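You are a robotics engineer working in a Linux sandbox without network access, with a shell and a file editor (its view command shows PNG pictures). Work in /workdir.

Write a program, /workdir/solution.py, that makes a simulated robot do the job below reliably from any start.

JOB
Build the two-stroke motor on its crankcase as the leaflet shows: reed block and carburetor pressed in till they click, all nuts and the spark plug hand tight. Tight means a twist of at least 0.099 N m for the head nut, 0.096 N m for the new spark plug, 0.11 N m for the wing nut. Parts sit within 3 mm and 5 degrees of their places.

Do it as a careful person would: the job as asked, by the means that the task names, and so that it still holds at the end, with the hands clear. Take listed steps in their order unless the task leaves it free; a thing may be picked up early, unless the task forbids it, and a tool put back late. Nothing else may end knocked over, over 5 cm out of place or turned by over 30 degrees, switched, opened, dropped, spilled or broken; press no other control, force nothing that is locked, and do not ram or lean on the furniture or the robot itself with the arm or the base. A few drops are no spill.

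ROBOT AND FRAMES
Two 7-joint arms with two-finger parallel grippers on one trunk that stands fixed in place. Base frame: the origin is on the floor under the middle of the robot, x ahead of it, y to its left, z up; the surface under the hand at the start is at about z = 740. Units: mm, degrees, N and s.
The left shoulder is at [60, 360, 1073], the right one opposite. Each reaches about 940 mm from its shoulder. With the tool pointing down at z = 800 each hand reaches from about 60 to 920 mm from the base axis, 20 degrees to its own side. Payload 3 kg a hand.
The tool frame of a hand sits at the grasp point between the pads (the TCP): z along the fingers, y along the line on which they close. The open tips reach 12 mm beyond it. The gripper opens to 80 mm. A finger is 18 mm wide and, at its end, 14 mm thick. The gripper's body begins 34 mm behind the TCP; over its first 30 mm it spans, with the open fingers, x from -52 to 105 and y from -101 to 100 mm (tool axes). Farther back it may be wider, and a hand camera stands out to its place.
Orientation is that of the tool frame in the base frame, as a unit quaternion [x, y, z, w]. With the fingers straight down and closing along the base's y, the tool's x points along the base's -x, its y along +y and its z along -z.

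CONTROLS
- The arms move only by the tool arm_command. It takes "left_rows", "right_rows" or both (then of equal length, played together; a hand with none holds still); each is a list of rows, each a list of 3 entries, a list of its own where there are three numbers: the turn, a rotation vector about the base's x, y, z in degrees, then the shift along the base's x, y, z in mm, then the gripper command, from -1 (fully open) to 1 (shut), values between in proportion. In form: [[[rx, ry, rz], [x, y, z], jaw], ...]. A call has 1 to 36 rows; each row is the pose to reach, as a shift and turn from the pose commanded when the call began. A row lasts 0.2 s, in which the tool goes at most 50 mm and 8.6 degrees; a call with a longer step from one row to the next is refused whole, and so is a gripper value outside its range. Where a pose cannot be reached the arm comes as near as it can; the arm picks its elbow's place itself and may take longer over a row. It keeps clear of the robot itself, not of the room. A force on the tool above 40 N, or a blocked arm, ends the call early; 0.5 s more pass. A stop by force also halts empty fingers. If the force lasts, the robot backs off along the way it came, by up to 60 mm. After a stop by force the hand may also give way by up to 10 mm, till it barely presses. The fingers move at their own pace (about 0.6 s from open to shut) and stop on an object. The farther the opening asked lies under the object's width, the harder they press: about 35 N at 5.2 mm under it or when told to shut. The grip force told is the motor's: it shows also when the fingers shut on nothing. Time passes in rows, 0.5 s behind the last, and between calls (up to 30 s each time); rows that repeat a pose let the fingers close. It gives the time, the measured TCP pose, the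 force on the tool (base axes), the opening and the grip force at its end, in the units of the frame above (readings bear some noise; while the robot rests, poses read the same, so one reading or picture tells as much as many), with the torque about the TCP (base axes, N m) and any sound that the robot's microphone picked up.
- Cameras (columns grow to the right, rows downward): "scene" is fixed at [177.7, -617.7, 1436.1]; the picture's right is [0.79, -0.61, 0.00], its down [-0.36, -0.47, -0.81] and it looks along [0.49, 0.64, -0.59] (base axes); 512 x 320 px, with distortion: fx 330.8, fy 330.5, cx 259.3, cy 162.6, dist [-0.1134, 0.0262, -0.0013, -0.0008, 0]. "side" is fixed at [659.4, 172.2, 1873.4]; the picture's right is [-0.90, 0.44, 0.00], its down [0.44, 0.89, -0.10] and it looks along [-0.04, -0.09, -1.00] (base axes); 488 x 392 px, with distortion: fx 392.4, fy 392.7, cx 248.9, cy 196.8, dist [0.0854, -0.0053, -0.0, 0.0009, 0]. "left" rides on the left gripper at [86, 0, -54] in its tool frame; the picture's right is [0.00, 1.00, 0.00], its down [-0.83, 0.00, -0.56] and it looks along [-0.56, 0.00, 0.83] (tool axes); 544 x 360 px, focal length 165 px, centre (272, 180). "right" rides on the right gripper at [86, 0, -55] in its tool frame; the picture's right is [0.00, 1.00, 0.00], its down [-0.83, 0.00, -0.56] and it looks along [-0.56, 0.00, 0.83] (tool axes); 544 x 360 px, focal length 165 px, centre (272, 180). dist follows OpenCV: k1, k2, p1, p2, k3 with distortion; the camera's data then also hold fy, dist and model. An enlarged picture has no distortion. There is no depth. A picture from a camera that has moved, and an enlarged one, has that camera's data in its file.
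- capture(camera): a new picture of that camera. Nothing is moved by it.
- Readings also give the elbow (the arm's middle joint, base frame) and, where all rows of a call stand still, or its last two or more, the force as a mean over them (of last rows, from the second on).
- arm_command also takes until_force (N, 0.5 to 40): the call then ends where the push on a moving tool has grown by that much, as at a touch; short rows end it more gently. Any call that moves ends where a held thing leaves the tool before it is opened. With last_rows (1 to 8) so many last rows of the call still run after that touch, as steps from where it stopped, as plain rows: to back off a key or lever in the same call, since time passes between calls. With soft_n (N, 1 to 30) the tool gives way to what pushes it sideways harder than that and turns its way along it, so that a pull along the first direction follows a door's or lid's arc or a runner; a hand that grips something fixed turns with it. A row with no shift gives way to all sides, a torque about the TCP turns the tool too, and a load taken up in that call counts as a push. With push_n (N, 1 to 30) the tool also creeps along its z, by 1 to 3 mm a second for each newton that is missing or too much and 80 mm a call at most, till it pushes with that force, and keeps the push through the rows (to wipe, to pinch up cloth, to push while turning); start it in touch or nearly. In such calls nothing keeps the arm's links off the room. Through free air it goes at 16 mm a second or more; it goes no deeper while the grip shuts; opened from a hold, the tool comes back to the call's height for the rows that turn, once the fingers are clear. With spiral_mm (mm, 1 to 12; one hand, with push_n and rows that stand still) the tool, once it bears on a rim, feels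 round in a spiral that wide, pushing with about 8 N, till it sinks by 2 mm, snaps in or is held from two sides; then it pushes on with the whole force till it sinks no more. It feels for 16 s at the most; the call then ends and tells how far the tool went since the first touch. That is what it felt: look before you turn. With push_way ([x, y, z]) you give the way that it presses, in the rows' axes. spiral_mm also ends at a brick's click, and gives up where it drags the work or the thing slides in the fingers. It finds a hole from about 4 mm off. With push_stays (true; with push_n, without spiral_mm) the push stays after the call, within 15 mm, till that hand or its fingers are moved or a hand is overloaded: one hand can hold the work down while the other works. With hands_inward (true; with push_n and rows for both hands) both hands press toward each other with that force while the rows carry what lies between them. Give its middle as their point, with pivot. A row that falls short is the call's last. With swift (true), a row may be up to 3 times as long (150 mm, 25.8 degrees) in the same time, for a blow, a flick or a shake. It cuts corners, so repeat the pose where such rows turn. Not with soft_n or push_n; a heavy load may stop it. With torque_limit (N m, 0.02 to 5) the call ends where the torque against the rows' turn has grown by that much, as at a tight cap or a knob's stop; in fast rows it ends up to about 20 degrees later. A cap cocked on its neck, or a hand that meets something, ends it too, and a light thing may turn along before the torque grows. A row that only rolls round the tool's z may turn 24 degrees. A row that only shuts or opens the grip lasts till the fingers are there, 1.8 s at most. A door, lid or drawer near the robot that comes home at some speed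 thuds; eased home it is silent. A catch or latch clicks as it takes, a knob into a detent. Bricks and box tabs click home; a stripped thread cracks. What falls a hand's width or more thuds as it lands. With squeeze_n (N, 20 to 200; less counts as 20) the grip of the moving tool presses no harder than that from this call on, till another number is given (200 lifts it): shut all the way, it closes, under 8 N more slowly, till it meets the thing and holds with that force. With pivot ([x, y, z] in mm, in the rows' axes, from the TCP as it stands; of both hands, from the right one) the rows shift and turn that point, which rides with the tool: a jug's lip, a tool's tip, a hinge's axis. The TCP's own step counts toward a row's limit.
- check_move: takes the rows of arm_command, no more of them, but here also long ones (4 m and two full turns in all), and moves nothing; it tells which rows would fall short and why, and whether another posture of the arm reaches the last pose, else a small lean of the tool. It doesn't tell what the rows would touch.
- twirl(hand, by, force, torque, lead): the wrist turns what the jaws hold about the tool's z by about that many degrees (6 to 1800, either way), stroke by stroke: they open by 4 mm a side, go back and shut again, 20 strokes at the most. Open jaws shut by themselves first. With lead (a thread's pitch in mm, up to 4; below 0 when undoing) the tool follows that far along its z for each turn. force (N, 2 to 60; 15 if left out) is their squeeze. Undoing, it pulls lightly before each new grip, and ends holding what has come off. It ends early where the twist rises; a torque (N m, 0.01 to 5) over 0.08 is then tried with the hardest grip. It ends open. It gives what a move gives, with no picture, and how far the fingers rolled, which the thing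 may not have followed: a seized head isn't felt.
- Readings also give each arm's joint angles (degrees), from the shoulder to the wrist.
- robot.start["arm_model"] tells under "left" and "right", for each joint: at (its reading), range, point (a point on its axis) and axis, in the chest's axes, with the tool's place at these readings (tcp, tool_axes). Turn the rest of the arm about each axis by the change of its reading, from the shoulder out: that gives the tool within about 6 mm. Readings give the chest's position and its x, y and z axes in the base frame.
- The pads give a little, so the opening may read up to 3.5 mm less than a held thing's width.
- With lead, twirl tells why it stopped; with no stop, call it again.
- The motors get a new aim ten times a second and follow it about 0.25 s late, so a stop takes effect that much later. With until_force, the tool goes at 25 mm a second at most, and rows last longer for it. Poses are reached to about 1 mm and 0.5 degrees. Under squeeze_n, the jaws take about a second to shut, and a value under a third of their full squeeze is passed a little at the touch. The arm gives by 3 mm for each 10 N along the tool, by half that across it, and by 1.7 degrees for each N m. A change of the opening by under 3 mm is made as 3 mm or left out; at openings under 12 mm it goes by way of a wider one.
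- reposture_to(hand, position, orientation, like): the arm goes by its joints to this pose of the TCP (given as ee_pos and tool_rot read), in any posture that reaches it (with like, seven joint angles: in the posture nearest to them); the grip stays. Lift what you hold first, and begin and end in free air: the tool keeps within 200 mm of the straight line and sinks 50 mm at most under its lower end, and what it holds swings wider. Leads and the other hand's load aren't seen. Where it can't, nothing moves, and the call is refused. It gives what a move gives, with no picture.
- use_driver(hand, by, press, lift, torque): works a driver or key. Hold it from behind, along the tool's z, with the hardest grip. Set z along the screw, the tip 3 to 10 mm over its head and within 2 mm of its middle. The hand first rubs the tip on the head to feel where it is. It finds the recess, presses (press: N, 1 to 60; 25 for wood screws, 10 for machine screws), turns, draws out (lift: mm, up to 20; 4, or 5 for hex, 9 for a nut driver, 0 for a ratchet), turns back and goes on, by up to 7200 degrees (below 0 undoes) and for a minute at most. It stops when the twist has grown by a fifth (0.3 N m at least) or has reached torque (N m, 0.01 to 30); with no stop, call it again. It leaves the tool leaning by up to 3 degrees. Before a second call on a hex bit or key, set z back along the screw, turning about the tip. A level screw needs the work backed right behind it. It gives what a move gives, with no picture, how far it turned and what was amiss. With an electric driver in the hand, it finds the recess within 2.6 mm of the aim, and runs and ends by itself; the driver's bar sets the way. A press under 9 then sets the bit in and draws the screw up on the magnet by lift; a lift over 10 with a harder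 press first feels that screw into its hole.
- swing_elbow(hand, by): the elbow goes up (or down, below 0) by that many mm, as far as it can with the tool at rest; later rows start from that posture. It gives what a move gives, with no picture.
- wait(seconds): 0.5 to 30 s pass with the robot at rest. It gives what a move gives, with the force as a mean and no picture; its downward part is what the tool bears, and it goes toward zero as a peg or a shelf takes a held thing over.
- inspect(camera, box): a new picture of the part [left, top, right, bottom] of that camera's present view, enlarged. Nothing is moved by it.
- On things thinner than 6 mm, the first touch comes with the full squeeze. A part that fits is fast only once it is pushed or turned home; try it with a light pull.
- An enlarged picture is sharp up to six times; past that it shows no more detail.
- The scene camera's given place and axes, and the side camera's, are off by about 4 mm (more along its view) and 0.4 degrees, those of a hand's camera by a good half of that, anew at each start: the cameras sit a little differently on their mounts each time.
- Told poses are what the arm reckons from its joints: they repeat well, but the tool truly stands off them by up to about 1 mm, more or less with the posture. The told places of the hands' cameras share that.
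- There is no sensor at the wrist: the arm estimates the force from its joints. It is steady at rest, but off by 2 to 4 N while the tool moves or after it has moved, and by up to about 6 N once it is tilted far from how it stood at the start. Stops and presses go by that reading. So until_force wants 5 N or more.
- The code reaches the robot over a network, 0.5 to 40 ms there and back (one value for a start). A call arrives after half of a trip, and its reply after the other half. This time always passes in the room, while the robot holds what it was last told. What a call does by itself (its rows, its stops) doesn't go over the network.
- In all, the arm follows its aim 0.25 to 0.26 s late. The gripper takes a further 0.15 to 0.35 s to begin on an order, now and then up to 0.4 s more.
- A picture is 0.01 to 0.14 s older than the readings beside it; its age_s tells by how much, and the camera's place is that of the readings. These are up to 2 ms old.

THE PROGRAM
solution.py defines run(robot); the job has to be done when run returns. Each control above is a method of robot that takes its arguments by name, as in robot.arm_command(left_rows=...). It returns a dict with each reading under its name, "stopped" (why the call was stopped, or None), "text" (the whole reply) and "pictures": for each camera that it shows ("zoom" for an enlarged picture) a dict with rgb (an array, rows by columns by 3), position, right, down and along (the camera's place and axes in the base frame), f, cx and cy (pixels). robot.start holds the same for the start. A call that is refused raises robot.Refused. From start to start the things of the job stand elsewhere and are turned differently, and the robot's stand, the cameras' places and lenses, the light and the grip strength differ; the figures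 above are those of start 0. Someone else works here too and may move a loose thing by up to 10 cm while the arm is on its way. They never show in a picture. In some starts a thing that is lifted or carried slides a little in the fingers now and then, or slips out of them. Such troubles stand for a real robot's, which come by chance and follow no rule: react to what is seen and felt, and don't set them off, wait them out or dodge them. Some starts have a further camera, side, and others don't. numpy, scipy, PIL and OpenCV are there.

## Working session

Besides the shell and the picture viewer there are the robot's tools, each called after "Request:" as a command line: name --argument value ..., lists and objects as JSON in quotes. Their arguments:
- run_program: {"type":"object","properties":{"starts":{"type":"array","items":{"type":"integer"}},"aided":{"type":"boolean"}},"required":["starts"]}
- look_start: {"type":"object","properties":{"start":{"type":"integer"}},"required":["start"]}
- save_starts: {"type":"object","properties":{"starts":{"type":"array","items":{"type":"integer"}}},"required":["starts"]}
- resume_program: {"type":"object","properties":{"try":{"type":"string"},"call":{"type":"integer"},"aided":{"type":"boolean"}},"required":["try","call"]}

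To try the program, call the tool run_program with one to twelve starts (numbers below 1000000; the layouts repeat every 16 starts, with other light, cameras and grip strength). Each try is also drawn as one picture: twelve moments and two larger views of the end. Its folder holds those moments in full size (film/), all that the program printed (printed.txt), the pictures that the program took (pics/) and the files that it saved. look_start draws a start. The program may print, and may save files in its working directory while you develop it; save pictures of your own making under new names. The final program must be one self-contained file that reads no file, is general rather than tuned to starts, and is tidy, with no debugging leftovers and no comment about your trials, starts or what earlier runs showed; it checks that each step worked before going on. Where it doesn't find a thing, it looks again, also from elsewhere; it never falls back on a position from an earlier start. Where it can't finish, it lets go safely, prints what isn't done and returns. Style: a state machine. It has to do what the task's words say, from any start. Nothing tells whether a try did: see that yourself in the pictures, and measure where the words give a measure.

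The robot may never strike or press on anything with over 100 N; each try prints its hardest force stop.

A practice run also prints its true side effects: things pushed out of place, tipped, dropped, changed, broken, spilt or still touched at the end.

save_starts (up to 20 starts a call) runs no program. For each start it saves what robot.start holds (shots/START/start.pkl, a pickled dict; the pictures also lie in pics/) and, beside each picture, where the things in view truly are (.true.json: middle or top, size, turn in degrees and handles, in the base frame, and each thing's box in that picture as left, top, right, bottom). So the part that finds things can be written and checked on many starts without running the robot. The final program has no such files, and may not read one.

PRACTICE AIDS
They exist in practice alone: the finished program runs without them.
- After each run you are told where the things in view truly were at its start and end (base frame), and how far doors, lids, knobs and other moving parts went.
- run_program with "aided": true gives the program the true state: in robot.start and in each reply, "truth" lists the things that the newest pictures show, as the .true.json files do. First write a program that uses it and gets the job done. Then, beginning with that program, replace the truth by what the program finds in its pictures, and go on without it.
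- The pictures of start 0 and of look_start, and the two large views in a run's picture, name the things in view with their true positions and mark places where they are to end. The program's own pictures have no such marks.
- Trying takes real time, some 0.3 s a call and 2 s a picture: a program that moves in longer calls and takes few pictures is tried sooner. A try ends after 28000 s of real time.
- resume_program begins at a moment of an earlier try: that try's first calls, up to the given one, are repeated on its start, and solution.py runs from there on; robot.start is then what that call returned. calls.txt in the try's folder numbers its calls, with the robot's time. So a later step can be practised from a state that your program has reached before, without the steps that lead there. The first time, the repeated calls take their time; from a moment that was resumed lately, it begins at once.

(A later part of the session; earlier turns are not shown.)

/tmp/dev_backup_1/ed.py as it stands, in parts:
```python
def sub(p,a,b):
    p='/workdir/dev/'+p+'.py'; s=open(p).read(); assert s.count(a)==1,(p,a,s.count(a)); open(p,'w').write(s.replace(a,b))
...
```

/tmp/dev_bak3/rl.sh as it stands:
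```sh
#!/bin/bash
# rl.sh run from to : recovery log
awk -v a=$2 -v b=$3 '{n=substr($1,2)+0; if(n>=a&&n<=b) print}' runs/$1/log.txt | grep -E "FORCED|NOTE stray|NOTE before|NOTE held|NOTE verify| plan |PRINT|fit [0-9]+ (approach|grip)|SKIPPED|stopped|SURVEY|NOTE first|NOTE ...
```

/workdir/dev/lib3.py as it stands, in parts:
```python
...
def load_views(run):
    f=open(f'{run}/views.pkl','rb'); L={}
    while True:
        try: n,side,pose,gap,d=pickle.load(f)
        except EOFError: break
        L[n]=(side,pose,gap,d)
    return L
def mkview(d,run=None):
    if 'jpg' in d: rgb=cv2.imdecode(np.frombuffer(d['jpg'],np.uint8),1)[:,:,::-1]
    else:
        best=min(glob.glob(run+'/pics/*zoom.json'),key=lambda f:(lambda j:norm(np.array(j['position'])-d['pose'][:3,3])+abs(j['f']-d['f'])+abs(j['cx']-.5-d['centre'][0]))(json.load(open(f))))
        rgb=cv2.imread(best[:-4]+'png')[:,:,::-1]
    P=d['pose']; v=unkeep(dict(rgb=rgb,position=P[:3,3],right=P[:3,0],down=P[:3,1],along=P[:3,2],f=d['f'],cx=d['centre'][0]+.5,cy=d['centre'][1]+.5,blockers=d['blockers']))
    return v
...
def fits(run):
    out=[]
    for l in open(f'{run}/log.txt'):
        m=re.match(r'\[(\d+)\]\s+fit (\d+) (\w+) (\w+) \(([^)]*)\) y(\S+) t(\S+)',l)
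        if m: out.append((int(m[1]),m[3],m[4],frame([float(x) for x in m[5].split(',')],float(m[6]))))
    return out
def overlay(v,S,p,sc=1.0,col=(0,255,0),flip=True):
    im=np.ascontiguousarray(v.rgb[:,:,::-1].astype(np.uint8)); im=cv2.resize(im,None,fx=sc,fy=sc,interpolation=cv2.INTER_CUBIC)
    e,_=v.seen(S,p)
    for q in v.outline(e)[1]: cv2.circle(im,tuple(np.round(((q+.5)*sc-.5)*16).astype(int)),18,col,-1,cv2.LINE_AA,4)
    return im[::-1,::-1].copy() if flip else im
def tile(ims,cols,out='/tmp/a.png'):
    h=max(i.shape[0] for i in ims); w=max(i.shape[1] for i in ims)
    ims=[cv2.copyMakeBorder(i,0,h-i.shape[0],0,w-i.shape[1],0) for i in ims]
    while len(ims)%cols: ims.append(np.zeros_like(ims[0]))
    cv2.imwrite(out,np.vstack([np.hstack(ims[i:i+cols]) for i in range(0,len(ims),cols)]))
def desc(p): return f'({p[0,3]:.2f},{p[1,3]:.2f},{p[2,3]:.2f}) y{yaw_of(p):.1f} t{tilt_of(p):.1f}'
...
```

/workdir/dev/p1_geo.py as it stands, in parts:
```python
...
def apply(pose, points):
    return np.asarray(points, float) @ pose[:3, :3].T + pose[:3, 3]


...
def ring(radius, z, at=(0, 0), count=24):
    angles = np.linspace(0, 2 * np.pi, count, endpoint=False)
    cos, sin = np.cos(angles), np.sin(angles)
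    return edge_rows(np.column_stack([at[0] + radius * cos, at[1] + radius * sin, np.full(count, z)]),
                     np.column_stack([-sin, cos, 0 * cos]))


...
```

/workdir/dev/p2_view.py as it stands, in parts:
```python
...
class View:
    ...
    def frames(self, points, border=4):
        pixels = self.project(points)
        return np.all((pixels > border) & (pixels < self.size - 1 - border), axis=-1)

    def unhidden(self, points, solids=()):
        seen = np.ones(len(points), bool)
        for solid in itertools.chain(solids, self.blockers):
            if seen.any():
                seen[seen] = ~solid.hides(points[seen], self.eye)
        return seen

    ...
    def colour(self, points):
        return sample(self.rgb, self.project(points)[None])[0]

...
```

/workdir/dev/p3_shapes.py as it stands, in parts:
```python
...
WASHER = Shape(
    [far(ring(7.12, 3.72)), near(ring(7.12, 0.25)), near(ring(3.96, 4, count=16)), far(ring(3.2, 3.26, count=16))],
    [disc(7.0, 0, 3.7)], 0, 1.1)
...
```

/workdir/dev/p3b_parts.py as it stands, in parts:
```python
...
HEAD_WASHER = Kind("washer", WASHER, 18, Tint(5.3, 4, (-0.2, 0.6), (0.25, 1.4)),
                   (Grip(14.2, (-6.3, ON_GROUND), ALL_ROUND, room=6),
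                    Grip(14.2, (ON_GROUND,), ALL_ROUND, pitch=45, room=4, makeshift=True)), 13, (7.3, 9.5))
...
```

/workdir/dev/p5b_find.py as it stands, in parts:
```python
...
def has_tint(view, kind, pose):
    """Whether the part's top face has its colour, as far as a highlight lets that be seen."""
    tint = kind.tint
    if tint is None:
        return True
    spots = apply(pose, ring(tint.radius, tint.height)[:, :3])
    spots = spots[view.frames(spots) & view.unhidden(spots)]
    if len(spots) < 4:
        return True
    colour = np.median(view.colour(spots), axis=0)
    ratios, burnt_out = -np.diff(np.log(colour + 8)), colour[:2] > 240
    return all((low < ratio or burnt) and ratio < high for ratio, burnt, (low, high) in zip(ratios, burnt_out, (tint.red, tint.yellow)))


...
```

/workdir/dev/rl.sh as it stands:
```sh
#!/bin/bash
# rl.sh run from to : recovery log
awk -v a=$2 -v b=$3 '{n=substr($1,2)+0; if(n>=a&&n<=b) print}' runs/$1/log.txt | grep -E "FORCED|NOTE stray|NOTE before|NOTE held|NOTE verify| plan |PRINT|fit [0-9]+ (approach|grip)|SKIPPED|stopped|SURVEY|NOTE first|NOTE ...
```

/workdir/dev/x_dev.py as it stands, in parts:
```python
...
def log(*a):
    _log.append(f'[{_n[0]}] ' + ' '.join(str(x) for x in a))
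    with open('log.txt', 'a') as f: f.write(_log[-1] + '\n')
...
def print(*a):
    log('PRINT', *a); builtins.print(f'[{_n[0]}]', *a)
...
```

```bash
cd /workdir; cat dev/x_dev.py; cat dev/t22.py; cat dev/sv.py; cat dev/lib3.py
```

```text
# ================================================================ dev hooks
import pickle, time, sys, base64, zlib, builtins, traceback
np.set_printoptions(precision=2, suppress=True, linewidth=200)
_log = []
_n = [0]
def log(*a):
    _log.append(f'[{_n[0]}] ' + ' '.join(str(x) for x in a))
    with open('log.txt', 'a') as f: f.write(_log[-1] + '\n')
def note(*a): log('  NOTE', *[round(x, 2) if isinstance(x, float) else x for x in a])
def print(*a):
    log('PRINT', *a); builtins.print(f'[{_n[0]}]', *a)
def desc(p): return f'({p[0,3]:.2f},{p[1,3]:.2f},{p[2,3]:.2f}) y{yaw_of(p):.1f} t{tilt_of(p):.1f}'
class Proxy:
    def __init__(s, r): s.r = r; s.start = r.start; s.Refused = r.Refused; s.truth = None
    def __getattr__(s, name):
        def call(**kw):
            r = getattr(s.r, name)(**kw); _n[0] += 1
            if r.get('truth'): s.truth = r['truth']
            if name == 'inspect' and 'heard' in r['text']: log('    inspect', re.findall('heard:.*', r['text']))
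            if name != 'inspect':
                side = 'left' if 'left_rows' in kw or kw.get('hand') == 'left' else 'right'
                opts = {k: v for k, v in kw.items() if not k.endswith('rows') and k != 'hand'}
                extra = [l for l in r['text'].split('\n') if not re.match(r'(left|right)(_| joints allow)|time|chest|stops so far', l)]
                if 'reach' in r['text']: extra.append(str(r[side + '_joint angles']))
                if side + '_ee_pos' in r:
                    log('   ', name[:5], side[0], len(kw.get(side + '_rows', ())), opts or '', r[side + '_ee_pos'], 'F', r[side + '_wrist_force'], 'M', r[side + '_moment'], 'gap', r[side + '_finger_gap'], r[side + '_finger_force'], 't', r['time'], 'q', [round(q) for q in r[side + '_joint angles'][:5:2]], ' '.join(extra)[:400])
            return r
        return call
SHAPES = {k: v for k, v in list(globals().items()) if isinstance(v, Shape)}
KINDS = {k.name: k for k, _ in STEPS} | {f'F{i}': k for i, k in enumerate(FALLEN)}
SHAPES |= {f'F{i}': k.shape for i, k in enumerate(FALLEN)}
def kname(k): return next(n for n, v in KINDS.items() if v is k)
def sname(shape): return next((k for k, v in SHAPES.items() if v is shape), '?')
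def keep(v): return dict(rgb=v.rgb.astype(np.uint8), pose=v.pose, f=v.focal, centre=v.centre, blockers=[(s.half, s.corner, s.pose) for s in v.blockers])
_fit = fit
_k = [0]
def show(views, shape, pose, out, who):
    cl = [round(clarity(v, shape, out) or 0, 2) for v in views]
    _k[0] += 1
    log('  fit', _k[0], who, sname(shape), desc(out), 'moved', np.r_[(out - pose)[:3, 3], turn_between(pose, out)], cl)
    v = views[-1]
    if v.size[0] <= 1100:
        im = np.ascontiguousarray(v.rgb[:, :, ::-1].astype(np.uint8))
        e, _ = v.seen(shape, out)
        for q in v.outline(e)[1]: cv2.circle(im, tuple(np.round(q * 16).astype(int)), 14, (0, 255, 0), -1, cv2.LINE_AA, 4)
        cv2.imwrite(f'f{_k[0]:03d}_{_n[0]}_{who[:6]}.jpg', im)
def fit(views, shape, pose, spread, *a, **kw):
    out = _fit(views, shape, pose, spread, *a, **kw)
    who = sys._getframe(1).f_code.co_name
    if who not in ('sightings', 'stray_poses', '<listcomp>', 'track', '<genexpr>'): show(views, shape, pose, out, who)
    return out
_track = track
def track(view, shape, poses, *a, **kw):
    out = _track(view, shape, poses, *a, **kw)
    show([view], shape, poses[0], out[0], sys._getframe(1).f_code.co_name)
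    return out
QUIET = False
_look = Hand.look
def look(self, *a, **kw):
    v = _look(self, *a, **kw)
    with open('views.pkl', 'ab') as f:
        d = keep(v); d['jpg'] = cv2.imencode('.jpg', d.pop('rgb')[:, :, ::-1], [1, 97, cv2.IMWRITE_JPEG_SAMPLING_FACTOR, cv2.IMWRITE_JPEG_SAMPLING_FACTOR_444])[1].tobytes(); pickle.dump((_n[0], self.side, v.tool, self.gap, d), f)
    return v
Hand.look = look
def dump(b):
    th = lambda L: [(kname(t.kind), t.pose) for t in L]
    d = dict(n=_n[0], engine=[b.engine[h] for h in b.hands], fixtures={sname(s): p for s, p in b.fixtures.items()}, loose=th(b.loose), fitted=th(b.fitted), surveys=b.surveys, sounds=b.sounds,
             hands=[(h.correction, h.asked_gap, h.offset, h.mount) for h in b.hands])
    pickle.dump(d, open(f'state_{_n[0]}.pkl', 'wb'))
def restore(robot, d):
    first = pickle.loads(zlib.decompress(base64.b64decode(FIRST)))
    for s in ('left', 'right'): first['pictures'][s]['rgb'] = np.zeros((360, 544, 3), np.uint8)
    now = robot.start; robot.start = first
    b = Builder(robot); _n[0] = d['n']
    now = robot.r.wait(seconds=0.5); _n[0] += 1
    for h, e, c in zip(b.hands, d['engine'], d['hands']): h.reading = now; h.aim = h.pose; h.correction, h.asked_gap, h.offset, h.mount = c; b.engine[h] = e
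    b.fixtures = {SHAPES[k]: p for k, p in d['fixtures'].items()}
    b.loose = [Thing(KINDS[k], p) for k, p in d['loose']]; b.fitted = [Thing(KINDS[k], p) for k, p in d['fitted']]; b.surveys = d['surveys']
    b.sounds[:] = d.get('sounds', ['snap'] * sum(t.kind.finish == 'press' for t in b.fitted))
    for h in b.hands: h.calibrated = True
    return b
def _wrap(name):
    f = getattr(Builder, name)
    def g(self):
        if name == 'choose':
            dump(self)
            if len(self.fitted) >= STOP_AT: return None
        log(name.upper(), (self.step[0].name if len(self.fitted) < len(STEPS) else ''), len(self.fitted))
        if name == 'recover':
            for cam in ('scene', (self.plan.hand.side if self.plan else 'right')): self.hands[0].robot.capture(camera=cam); tr(self, self.step[0].name.split()[-1][:5])
        nm = self.step[0].name.split()[-1][:5]
        r = f(self)
        if name == 'choose' and self.plan:
            p = self.plan; log('  plan', p.hand.side, round(p.cost), desc(p.thing.pose), 'hold', desc(p.hold @ frame(pitch=180)), 'rock', p.rock, 'yaw', p.yaw, 'rel', round(p.release, 1), 'spot', p.spot is not None and desc(p.spot), kname(p.thing.kind), '->', kname(p.becomes), p.grip.width, 'grounded' * int(p.grounded), 'makeshift' * p.grip.makeshift)
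        if name == 'verify': tr(self, nm)
        if name == 'survey': log('  found', len(self.loose), [(t.kind.name, t.pose[:2, 3].round()) for t in self.loose] if len(self.loose) != len(STEPS) - len(self.fitted) else '')
        return r
    g.__name__ = name
    setattr(Builder, name, g)
for _name in STATES.split(): _wrap(_name)
_run = run
def run(robot):
    robot = Proxy(robot); t = time.time()
    try:
        if STATE is None:
            d = {k: v for k, v in robot.start.items() if k not in ('pictures', 'truth')}
            d['pictures'] = {s: {k: v for k, v in robot.start['pictures'][s].items() if k != 'rgb'} for s in ('left', 'right')}
            pickle.dump(d, open('first.pkl', 'wb'))
            _run(robot)
        else:
            open('first.pkl', 'wb').write(zlib.decompress(base64.b64decode(FIRST)))
            b = restore(robot, pickle.loads(zlib.decompress(base64.b64decode(STATE))))
            Builder.__init__ = lambda self, r: self.__dict__.update(b.__dict__)
            Builder.find_crankcase = EXPERIMENT if 'EXPERIMENT' in globals() else lambda self: self.choose
            _run(robot)
    except Exception:
        print(traceback.format_exc()[-900:])
    log('END', round(time.time() - t))
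def tr(self,*names):
    t=self.hands[0].robot.truth or []
    log('TRUTH',*[(x['name'],x['centre'],x['yaw'],x['tilt'],x['foot_top_z']) for x in t if any(n in x['name'] for n in names)])
def TT(self,hand):
    tr(self,'wing','carb','reed','cover')
# t22.py run state part views(list or a-b) x y half [joint]
exec(open('/workdir/dev/lib3.py').read())
run=sys.argv[1]; L=load_views('/workdir/runs/'+run); b=builder(run,int(sys.argv[2])); h=b.hands[0]; part=KN[sys.argv[3]]
g=b.terrain(h,[t for t in b.loose if t.kind.shape.radius>20 and t.kind is not part],LEAFLET); mid=np.array([float(sys.argv[5]),float(sys.argv[6])]); half=float(sys.argv[7]); ims=[]
ns=[n for a in sys.argv[4].split(',') for n in L if int(a.split('-')[0])<=n<=int(a.split('-')[-1])]
for group in ([ns] if len(sys.argv)>8 else [[n] for n in ns]):
    vs=[mkview(L[n][3]) for n in group]
    for v in vs: v.blockers+=b.motor_solids(h)+LEAFLET.placed(b.fixtures[LEAFLET])
    t=time.time(); seen=strays_seen(vs,(mid-half,mid+half),b.bench(h),part,g); seen.sort(key=lambda x:-x[0])
    print(group,round(time.time()-t),[(round(float(c),2),[k for k,q in KN.items() if q is th.kind][0][:4],desc(th.pose)) for c,th in seen[:3]])
    for c,th in seen[:1]:
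      for v in vs:
        im=overlay(v,th.kind.shape,th.pose,1.5,flip=False); px=v.project(th.pose[:3,3])*1.5
        im=cv2.getRectSubPix(im,(300,300),tuple(map(float,px))); cv2.putText(im,f'{group} {c:.2f}',(5,20),0,.6,(0,0,255),2); ims.append(im)
if ims: tile(ims,5,'/tmp/a.png')
# sv.py run out cols scale n1 n2 ... : montage of the stored views
exec(open('/workdir/dev/lib3.py').read())
run='/workdir/runs/'+sys.argv[1]; L=load_views(run); cols=int(sys.argv[3]); sc=float(sys.argv[4]); ims=[]
for a in sys.argv[5:]:
    ns=[n for n in L if int(a.split('-')[0])<=n<=int(a.split('-')[-1])]
    for n in ns:
        im=cv2.imdecode(np.frombuffer(L[n][3]['jpg'],np.uint8),1)
        im=cv2.resize(im,(int(544*sc),int(360*sc)),interpolation=cv2.INTER_AREA)[::-1,::-1].copy()
        cv2.putText(im,str(n),(3,14),0,0.5,(0,255,255),1); ims.append(im)
while len(ims)%cols: ims.append(np.zeros_like(ims[0]))
cv2.imwrite(sys.argv[2],np.vstack([np.hstack(ims[i:i+cols]) for i in range(0,len(ims),cols)]))
import sys, types
sys.path.insert(0,'/workdir/dev')
exec(open('/workdir/dev/lib2.py').read())
for f in ('p3b_parts','p5_plan','p5b_find'): exec(open(f'/workdir/dev/{f}.py').read())
def hands(s):
    r=types.SimpleNamespace(start=pickle.load(open(f'/workdir/shots/{s%16}/start.pkl','rb')))
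    return [Hand(r,h,[]) for h in('left','right')]
def load_views(run):
    f=open(f'{run}/views.pkl','rb'); L={}
    while True:
        try: n,side,pose,gap,d=pickle.load(f)
        except EOFError: break
        L[n]=(side,pose,gap,d)
    return L
def mkview(d,run=None):
    if 'jpg' in d: rgb=cv2.imdecode(np.frombuffer(d['jpg'],np.uint8),1)[:,:,::-1]
    else:
        best=min(glob.glob(run+'/pics/*zoom.json'),key=lambda f:(lambda j:norm(np.array(j['position'])-d['pose'][:3,3])+abs(j['f']-d['f'])+abs(j['cx']-.5-d['centre'][0]))(json.load(open(f))))
        rgb=cv2.imread(best[:-4]+'png')[:,:,::-1]
    P=d['pose']; v=unkeep(dict(rgb=rgb,position=P[:3,3],right=P[:3,0],down=P[:3,1],along=P[:3,2],f=d['f'],cx=d['centre'][0]+.5,cy=d['centre'][1]+.5,blockers=d['blockers']))
    return v
import re
def fits(run):
    out=[]
    for l in open(f'{run}/log.txt'):
        m=re.match(r'\[(\d+)\]\s+fit (\d+) (\w+) (\w+) \(([^)]*)\) y(\S+) t(\S+)',l)
        if m: out.append((int(m[1]),m[3],m[4],frame([float(x) for x in m[5].split(',')],float(m[6]))))
    return out
def overlay(v,S,p,sc=1.0,col=(0,255,0),flip=True):
    im=np.ascontiguousarray(v.rgb[:,:,::-1].astype(np.uint8)); im=cv2.resize(im,None,fx=sc,fy=sc,interpolation=cv2.INTER_CUBIC)
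    e,_=v.seen(S,p)
    for q in v.outline(e)[1]: cv2.circle(im,tuple(np.round(((q+.5)*sc-.5)*16).astype(int)),18,col,-1,cv2.LINE_AA,4)
    return im[::-1,::-1].copy() if flip else im
def tile(ims,cols,out='/tmp/a.png'):
    h=max(i.shape[0] for i in ims); w=max(i.shape[1] for i in ims)
    ims=[cv2.copyMakeBorder(i,0,h-i.shape[0],0,w-i.shape[1],0) for i in ims]
    while len(ims)%cols: ims.append(np.zeros_like(ims[0]))
    cv2.imwrite(out,np.vstack([np.hstack(ims[i:i+cols]) for i in range(0,len(ims),cols)]))
def desc(p): return f'({p[0,3]:.2f},{p[1,3]:.2f},{p[2,3]:.2f}) y{yaw_of(p):.1f} t{tilt_of(p):.1f}'
np.set_printoptions(precision=2,suppress=True,linewidth=200)
exec(open('/workdir/dev/p6_job.py').read())
KN={k.name:k for k,_ in STEPS}|{f'F{i}':k for i,k in enumerate(FALLEN)}; SH={k:v for k,v in list(globals().items()) if isinstance(v,Shape)}
def builder(run,n):
    d=pickle.load(open(f'/workdir/runs/{run}/state_{n}.pkl','rb')); first=pickle.load(open(f'/workdir/runs/{run}/first.pkl','rb'))
    for s in ('left', 'right'): first['pictures'][s]['rgb'] = np.zeros((360, 544, 3), np.uint8)
    b=Builder(types.SimpleNamespace(start=first))
    for h,e in zip(b.hands,d['engine']): b.engine[h]=e
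    b.fixtures={SH[k]:p for k,p in d['fixtures'].items()}; b.loose=[Thing(KN[k],p) for k,p in d['loose']]; b.fitted=[Thing(KN[k],p) for k,p in d['fitted']]
    return b
```

```bash
cd /workdir; cat > /tmp/t40.py <<'E'
exec(open('/workdir/dev/lib3.py').read())
run='/workdir/runs/056_start2'; L=load_views(run); ims=[]
for n,who,sh,p in fits(run):
    if sh=='WASHER' and who=='approach' and n in L:
        v=mkview(L[n][3]); k=HEAD_WASHER; t=k.tint
        spots=apply(p,ring(t.radius,t.height)[:,:3]); spots=spots[v.frames(spots)&v.unhidden(spots)]
        c=np.median(v.colour(spots),axis=0); print(n,desc(p),len(spots),c,-np.diff(np.log(c+8)),has_tint(v,k,p))
        ims.append(overlay(v,WASHER,p,0.6))
tile(ims,4)
E
python /tmp/t40.py
```

```text
182 (597.62,273.13,757.85) y0.0 t0.0 24 [250.69 244.88 224.27] [0.02 0.09] True
203 (598.34,322.57,757.90) y0.0 t0.0 24 [241.97 236.   216.4 ] [0.02 0.08] False
226 (598.50,373.53,758.04) y0.0 t0.0 24 [231.96 226.47 210.26] [0.02 0.07] False
245 (598.90,423.09,758.04) y0.0 t0.0 24 [236.27 230.47 214.83] [0.02 0.07] False
262 (598.59,422.62,758.04) y0.0 t0.0 24 [247.22 241.38 180.58] [0.02 0.28] True
```

View /tmp/a.png

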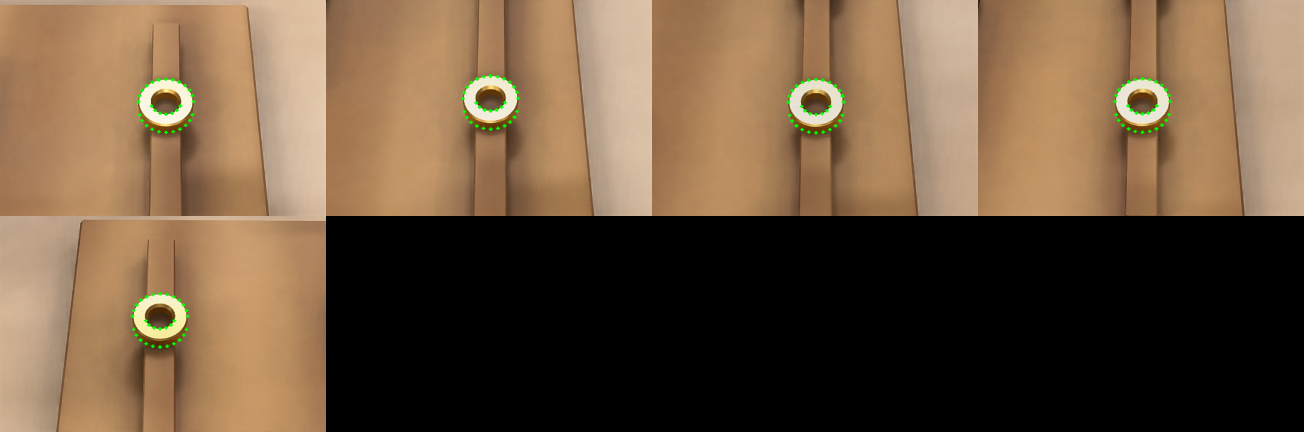

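```bash
cd /workdir; cat dev/ed.py; python - <<'E'
exec(open('/workdir/dev/ed.py').read())
sub('p5b_find',"ratios, burnt_out = -np.diff(np.log(colour + 8)), colour[:2] > 240","ratios, burnt_out = -np.diff(np.log(colour + 8)), (colour[:2] > 240) | (colour.min() > 185)")
E
W=260 dev/rl.sh 056_start2 290 700 | grep -v -E "NOTE (held|before)|fit "; grep -h TRUTH runs/056_start2/log.txt | awk '{n=substr($1,2)+0; if(n>290) print}' | cut -c1-200 | uniq | head -30
```

```text
def sub(p,a,b):
    p='/workdir/dev/'+p+'.py'; s=open(p).read(); assert s.count(a)==1,(p,a,s.count(a)); open(p,'w').write(s.replace(a,b))
def cut(p,a,b,new):
    """replace from the start of a up to (not including) b"""
    p='/workdir/dev/'+p+'.py'; s=open(p).read(); assert s.count(a)==1,(p,a,s.count(a)); i=s.index(a); j=s.index(b,i+1) if b else len(s); open(p,'w').write(s[:i]+new+s[j:])
[291] arm_c l 1 {'squeeze_n': 200.0} [567.3, -80.5, 753.3] gap 14.2 37.3 t 519.7 q [34, 8, -10] 
[300] FORCED DROP head nut [619.47 -65.31 788.26] 28
[300] PRINT head nut: dropped on purpose
[305] PRINT head nut: the arm fell short
[307] SURVEY head nut 6
[322] plan left 0 (588.25,-146.17,739.44) y4.2 hold (0.00,0.00,14.00) y-30.0 rock 0.0 yaw 90.0 rel 0.0 spot False head nut -> head nut 13 
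[329] arm_c l 1 {'squeeze_n': 200.0} [587.3, -145.8, 753.4] gap 14.2 36.6 t 592.0 q [28, 20, -24] 
[338] NOTE first down to 6.11 True
[341] twirl l 0 {'by': 1800, 'force': 15, 'torque': 0.16, 'lead': 1.0} [755.1, 53.1, 917.7] gap 21.8 0.1 t 758.0 q [17, 10, -9] fingers rolled: 184.0 strokes: 4 stopped: the twist at the wrist rose to the torque asked for
[342] twirl l 0 {'by': 1800, 'force': 15, 'torque': 0.16, 'lead': 1.0} [754.8, 53.4, 917.7] gap 21.4 0.0 t 780.9 q [11, 20, -18] fingers rolled: 61.0 strokes: 4 stopped: the twist at the wrist rose to the torque asked for
[346] NOTE verify [-0.09 0.13 -0.24] [-0.33 -0.05 -13.3 ] 0.75
[346] plan left 1 (606.56,-67.68,739.44) y13.3 hold (0.00,0.00,14.00) y-30.0 rock 0.0 yaw 105.0 rel 0.0 spot False head nut -> head nut 13 
[353] arm_c l 1 {'squeeze_n': 200.0} [605.1, -67.0, 753.8] gap 14.2 36.9 t 796.4 q [34, 4, -6] 
[362] FORCED DROP head nut [616.8 7.99 797.1 ] 38
[362] PRINT head nut: dropped on purpose
[384] NOTE stray (623.77,-0.07,739.44) y-173.3 [((0.65), '(625.19,-6.77,739.94) y11.2 t29.9', 'F0'), ((0.65), '(625.18,-6.76,739.93) y-168.8 t29.8', 'F0')]
[384] plan right 2 (653.12,-201.86,739.44) y3.4 hold (0.00,0.00,14.00) y90.0 rock 0.0 yaw 30 rel 0.0 spot (535.34,0.00,740.00) y-90.1 head nut -> head nut 13 
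[391] arm_c r 1 {'squeeze_n': 200.0} [652.3, -202.3, 753.7] gap 14.2 37.7 t 854.7 q [0, 15, -19] 
[399] plan left 0 (535.88,0.38,740.00) y-60.7 hold (0.00,0.00,14.00) y30.0 rock 0.0 yaw 45.0 rel 0.0 spot False head nut -> head nut 13 
[407] arm_c l 1 {'squeeze_n': 200.0} [536.8, 0.5, 754.2] gap 13.9 37.0 t 881.4 q [52, -14, 19] 
[410] arm_c l 11 [647.2, 65.9, 961.0] gap 0.0 25.9 t 885.4 q [48, -24, 13] heard: thud stopped in row 9 (left hand): the held thing left the tool
[410] PRINT head nut: stopped in row 9 (left hand): the held thing left the tool
[426] NOTE stray (725.88,121.17,900.07) y-85.6 []
[440] NOTE stray (590.53,54.60,740.00) y-45.9 [((0.68), '(589.31,53.16,740.18) y-45.1 t30.3', 'F0'), ((0.68), '(593.91,57.73,740.14) y-45.1 t29.6', 'F0')]
[440] plan right 0 (632.19,-303.53,739.44) y-30.2 hold (0.00,0.00,14.00) y30.0 rock 0.0 yaw 90 rel 0.0 spot (535.34,0.00,740.00) y-90.1 head nut -> head nut 13 
[449] arm_c r 1 {'squeeze_n': 200.0} [631.9, -303.4, 753.3] gap 14.2 37.3 t 940.9 q [11, -5, 7] 
[457] plan left 0 (535.48,0.23,740.00) y-0.2 hold (0.00,0.00,14.00) y-30.0 rock 0.0 yaw 105.0 rel 0.0 spot False head nut -> head nut 13 
[467] arm_c l 1 {'squeeze_n': 200.0} [536.6, 0.8, 754.1] gap 14.2 36.9 t 968.1 q [12, 24, -32] 
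[476] NOTE first down to 6.09 True
[479] twirl l 0 {'by': 1800, 'force': 15, 'torque': 0.16, 'lead': 1.0} [715.4, 107.5, 918.3] gap 21.8 0.1 t 1124.4 q [-4, 32, -24] fingers rolled: 135.0 strokes: 3 stopped: the twist at the wrist rose to the torque asked for
[480] twirl l 0 {'by': 1800, 'force': 15, 'torque': 0.16, 'lead': 1.0} [715.2, 107.5, 918.3] gap 21.8 0.0 t 1136.2 q [-5, 32, -25] fingers rolled: 2.0 strokes: 2 stopped: the twist at the wrist rose to the torque asked for
[484] NOTE verify [-0.01 0.12 0.23] [-0.21 -0.37 -13.27] 0.83
[484] plan right 63 (937.21,-176.98,765.44) y24.4 hold (0.00,0.00,41.35) y165.0 t45.0 rock 0.0 yaw 75.0 rel 0.0 spot False spark plug -> spark plug 10.9 
[496] arm_c r 1 {'squeeze_n': 200.0} [937.0, -176.8, 806.4] gap 8.9 36.8 t 1190.9 q [12, 0, -2] 
[505] FORCED DROP spark plug [835.98 -156.7 786.34] 12
[505] PRINT spark plug: dropped on purpose
[519] NOTE stray (843.40,-146.86,739.44) y-130.5 [((0.58), '(843.30,-146.87,738.97) y-130.5 t0.1', 'F1'), ((0.58), '(843.30,-146.88,738.97) y-130.5', 'F1'), ((0.58), '(843.30,-146.88,738.97) y-130.5', 'F1')]
[519] PRINT spark plug: no hand can get at it
[521] SURVEY spark plug 8
[550] NOTE stray (843.00,-146.90,739.44) y-130.3 [((0.57), '(843.20,-146.89,738.93) y-130.6 t0.2', 'F1'), ((0.57), '(843.20,-146.89,738.93) y-130.6 t0.2', 'F1'), ((0.57), '(843.20,-146.89,738.93) y-130.6 t0.2', 'F1')]
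[550] PRINT spark plug: no hand can get at it
[552] SURVEY spark plug 8
[581] NOTE stray (843.50,-146.73,739.44) y-130.5 [((0.57), '(843.20,-146.95,739.02) y-130.6 t0.2', 'F1'), ((0.57), '(843.21,-146.95,739.02) y-130.6 t0.2', 'F1'), ((0.57), '(843.20,-146.96,739.02) y-130.6 t0.2', 'F1')]
[581] PRINT spark plug: no hand can get at it
[583] SURVEY spark plug 8
[612] NOTE stray (843.72,-146.55,739.44) y-130.5 [((0.59), '(843.23,-147.06,739.12) y-130.6 t0.3', 'F1'), ((0.58), '(843.24,-147.07,739.11) y-130.6 t0.3', 'F1'), ((0.58), '(843.24,-147.07,739.11) y-130.6 t0.3', 'F1')]
[612] PRINT spark plug: no hand can get at it
[614] SURVEY spark plug 8
[643] NOTE stray (843.52,-146.70,739.44) y-130.5 [((0.59), '(843.25,-146.93,739.29) y-130.6 t0.1', 'F1'), ((0.59), '(843.24,-146.93,739.29) y-130.6 t0.1', 'F1'), ((0.59), '(843.24,-146.93,739.29) y-130.6 t0.1', 'F1')]
[643] PRINT spark plug: no hand can get at it
[643] SKIPPED spark plug
[643] plan right 57 (899.78,-231.56,765.44) y55.8 hold (0.00,0.00,25.18) y-30.0 t25.0 rock 0.0 yaw 180.0 rel 0.0 spot False reed block -> reed block 30.8 
[650] arm_c r 1 {'squeeze_n': 20} [899.9, -231.8, 791.6] gap 22.8 16.8 t 1624.3 q [22, -27, 50] 
[659] NOTE first down to 14.32 False
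[665] NOTE verify [-0. -0. -0.07] [0.15 0.58 0.19] 0.1
[667] NOTE verify [0.04 -0. 0.13] [-0.05 -0.12 -0.13] 0.1
[669] NOTE verify [-0.11 -0.02 -0.33] [0.77 0.54 0.17] 0.03
[669] PRINT reed block: it isn't on the motor
[671] SURVEY reed block 9
[700] NOTE stray (734.21,-25.72,830.81) y-84.2 t32.5 [((0.64), '(734.04,-25.87,831.12) y-84.2 t32.9', 'reed block'), ((0.64), '(734.04,-25.87,831.12) y95.7 t32.9', 'reed block'), ((0.64), '(734.04,-25.87,831.11) y-84.2 t32.9', 'reed block')]
[700] plan right 5 (734.04,-25.87,831.12) y-84.2 t32.9 hold (0.00,0.00,22.50) y150.0 rock 0.0 yaw 0.0 rel 0.0 spot False reed block -> reed block 30.8 
[300] TRUTH ('head nut', [605.0, -68.0, 746.0], 43.0, 180, [740.0, 752.0]) ('head nut', [587.0, -146.0, 746.0], -86.0, 0, [740.0, 752.0]) ('head nut', [652.0, -202.0, 746.0], -27.0, 0, [740.0, 752.0])
[301] TRUTH ('head nut', [605.0, -68.0, 746.0], 43.0, 180, [740.0, 752.0]) ('head nut', [587.0, -146.0, 746.0], -86.0, 0, [740.0, 752.0]) ('head nut', [652.0, -202.0, 746.0], -27.0, 0, [740.0, 752.0])
[302] TRUTH ('head nut', [605.0, -68.0, 746.0], 43.0, 180, [740.0, 752.0]) ('head nut', [587.0, -146.0, 746.0], -86.0, 0, [740.0, 752.0]) ('head nut', [652.0, -202.0, 746.0], -27.0, 0, [740.0, 752.0])
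[306] TRUTH ('head nut', [605.0, -68.0, 746.0], 43.0, 180, [740.0, 752.0]) ('head nut', [587.0, -146.0, 746.0], -86.0, 0, [740.0, 752.0]) ('head nut', [652.0, -202.0, 746.0], -27.0, 0, [740.0, 752.0])
[307] TRUTH ('head nut', [605.0, -68.0, 746.0], 43.0, 180, [740.0, 752.0]) ('head nut', [587.0, -146.0, 746.0], -86.0, 0, [740.0, 752.0]) ('head nut', [652.0, -202.0, 746.0], -27.0, 0, [740.0, 752.0])
[346] TRUTH ('head nut', [605.0, -68.0, 746.0], 43.0, 180, [740.0, 752.0]) ('head nut', [755.0, 53.0, 909.0], -104.0, 0, [903.0, 915.0]) ('head nut', [652.0, -202.0, 746.0], -27.0, 0, [740.0, 752.0]) 
[362] TRUTH ('head nut', [624.0, -4.0, 747.0], 111.0, 90, [740.0, 753.0]) ('head nut', [755.0, 53.0, 909.0], -104.0, 0, [903.0, 915.0]) ('head nut', [652.0, -202.0, 746.0], -27.0, 0, [740.0, 752.0]) (
[363] TRUTH ('head nut', [624.0, -4.0, 747.0], 111.0, 90, [740.0, 753.0]) ('head nut', [755.0, 53.0, 909.0], -104.0, 0, [903.0, 915.0]) ('head nut', [652.0, -202.0, 746.0], -27.0, 0, [740.0, 752.0]) (
[364] TRUTH ('head nut', [624.0, -4.0, 747.0], 111.0, 90, [740.0, 753.0]) ('head nut', [755.0, 53.0, 909.0], -104.0, 0, [903.0, 915.0]) ('head nut', [652.0, -202.0, 746.0], -27.0, 0, [740.0, 752.0]) (
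[411] TRUTH ('head nut', [624.0, -4.0, 747.0], 111.0, 90, [740.0, 753.0]) ('head nut', [755.0, 53.0, 909.0], -104.0, 0, [903.0, 915.0]) ('head nut', [591.0, 55.0, 747.0], -71.0, 90, [740.0, 753.0]) ('
[412] TRUTH ('head nut', [624.0, -4.0, 747.0], 111.0, 90, [740.0, 753.0]) ('head nut', [755.0, 53.0, 909.0], -104.0, 0, [903.0, 915.0]) ('head nut', [591.0, 55.0, 747.0], -71.0, 90, [740.0, 753.0]) ('
[484] TRUTH ('head nut', [624.0, -4.0, 747.0], 111.0, 90, [740.0, 753.0]) ('head nut', [755.0, 53.0, 909.0], -104.0, 0, [903.0, 915.0]) ('head nut', [591.0, 55.0, 747.0], -71.0, 90, [740.0, 753.0]) ('
[505] TRUTH ('new spark plug', [841.0, -149.0, 748.0], 140.0, 90, [736.0, 760.0])
[506] TRUTH ('new spark plug', [841.0, -149.0, 748.0], 140.0, 90, [736.0, 760.0])
[507] TRUTH ('new spark plug', [841.0, -149.0, 748.0], 140.0, 90, [736.0, 760.0])
[520] TRUTH ('new spark plug', [841.0, -149.0, 748.0], 140.0, 90, [736.0, 760.0])
[521] TRUTH ('new spark plug', [841.0, -149.0, 748.0], 140.0, 90, [736.0, 760.0])
[551] TRUTH ('new spark plug', [841.0, -149.0, 748.0], 140.0, 90, [736.0, 760.0])
[552] TRUTH ('new spark plug', [841.0, -149.0, 748.0], 140.0, 90, [736.0, 760.0])
[582] TRUTH ('new spark plug', [841.0, -149.0, 748.0], 140.0, 90, [736.0, 760.0])
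[583] TRUTH ('new spark plug', [841.0, -149.0, 748.0], 140.0, 90, [736.0, 760.0])
[613] TRUTH ('new spark plug', [841.0, -149.0, 748.0], 140.0, 90, [736.0, 760.0])
[614] TRUTH ('new spark plug', [841.0, -149.0, 748.0], 140.0, 90, [736.0, 760.0])
[670] TRUTH ('reed block', [734.0, -26.0, 832.0], -84.0, 33, [803.0, 861.0])
[671] TRUTH
[726] TRUTH
[748] TRUTH
[769] TRUTH ('filter dish', [736.0, -22.0, 889.0], -132.0, 0, [883.0, 894.0])
[790] TRUTH ('filter dish', [736.0, -22.0, 889.0], -132.0, 0, [883.0, 894.0]) ('pleated filter', [736.0, -22.0, 900.0], -72.0, 0, [886.0, 914.0]) ('filter cover', [736.0, -332.0, 745.0], -97.0, 0, [74
[811] TRUTH ('filter cover', [735.0, -23.0, 912.0], -36.0, 0, [907.0, 917.0])
```

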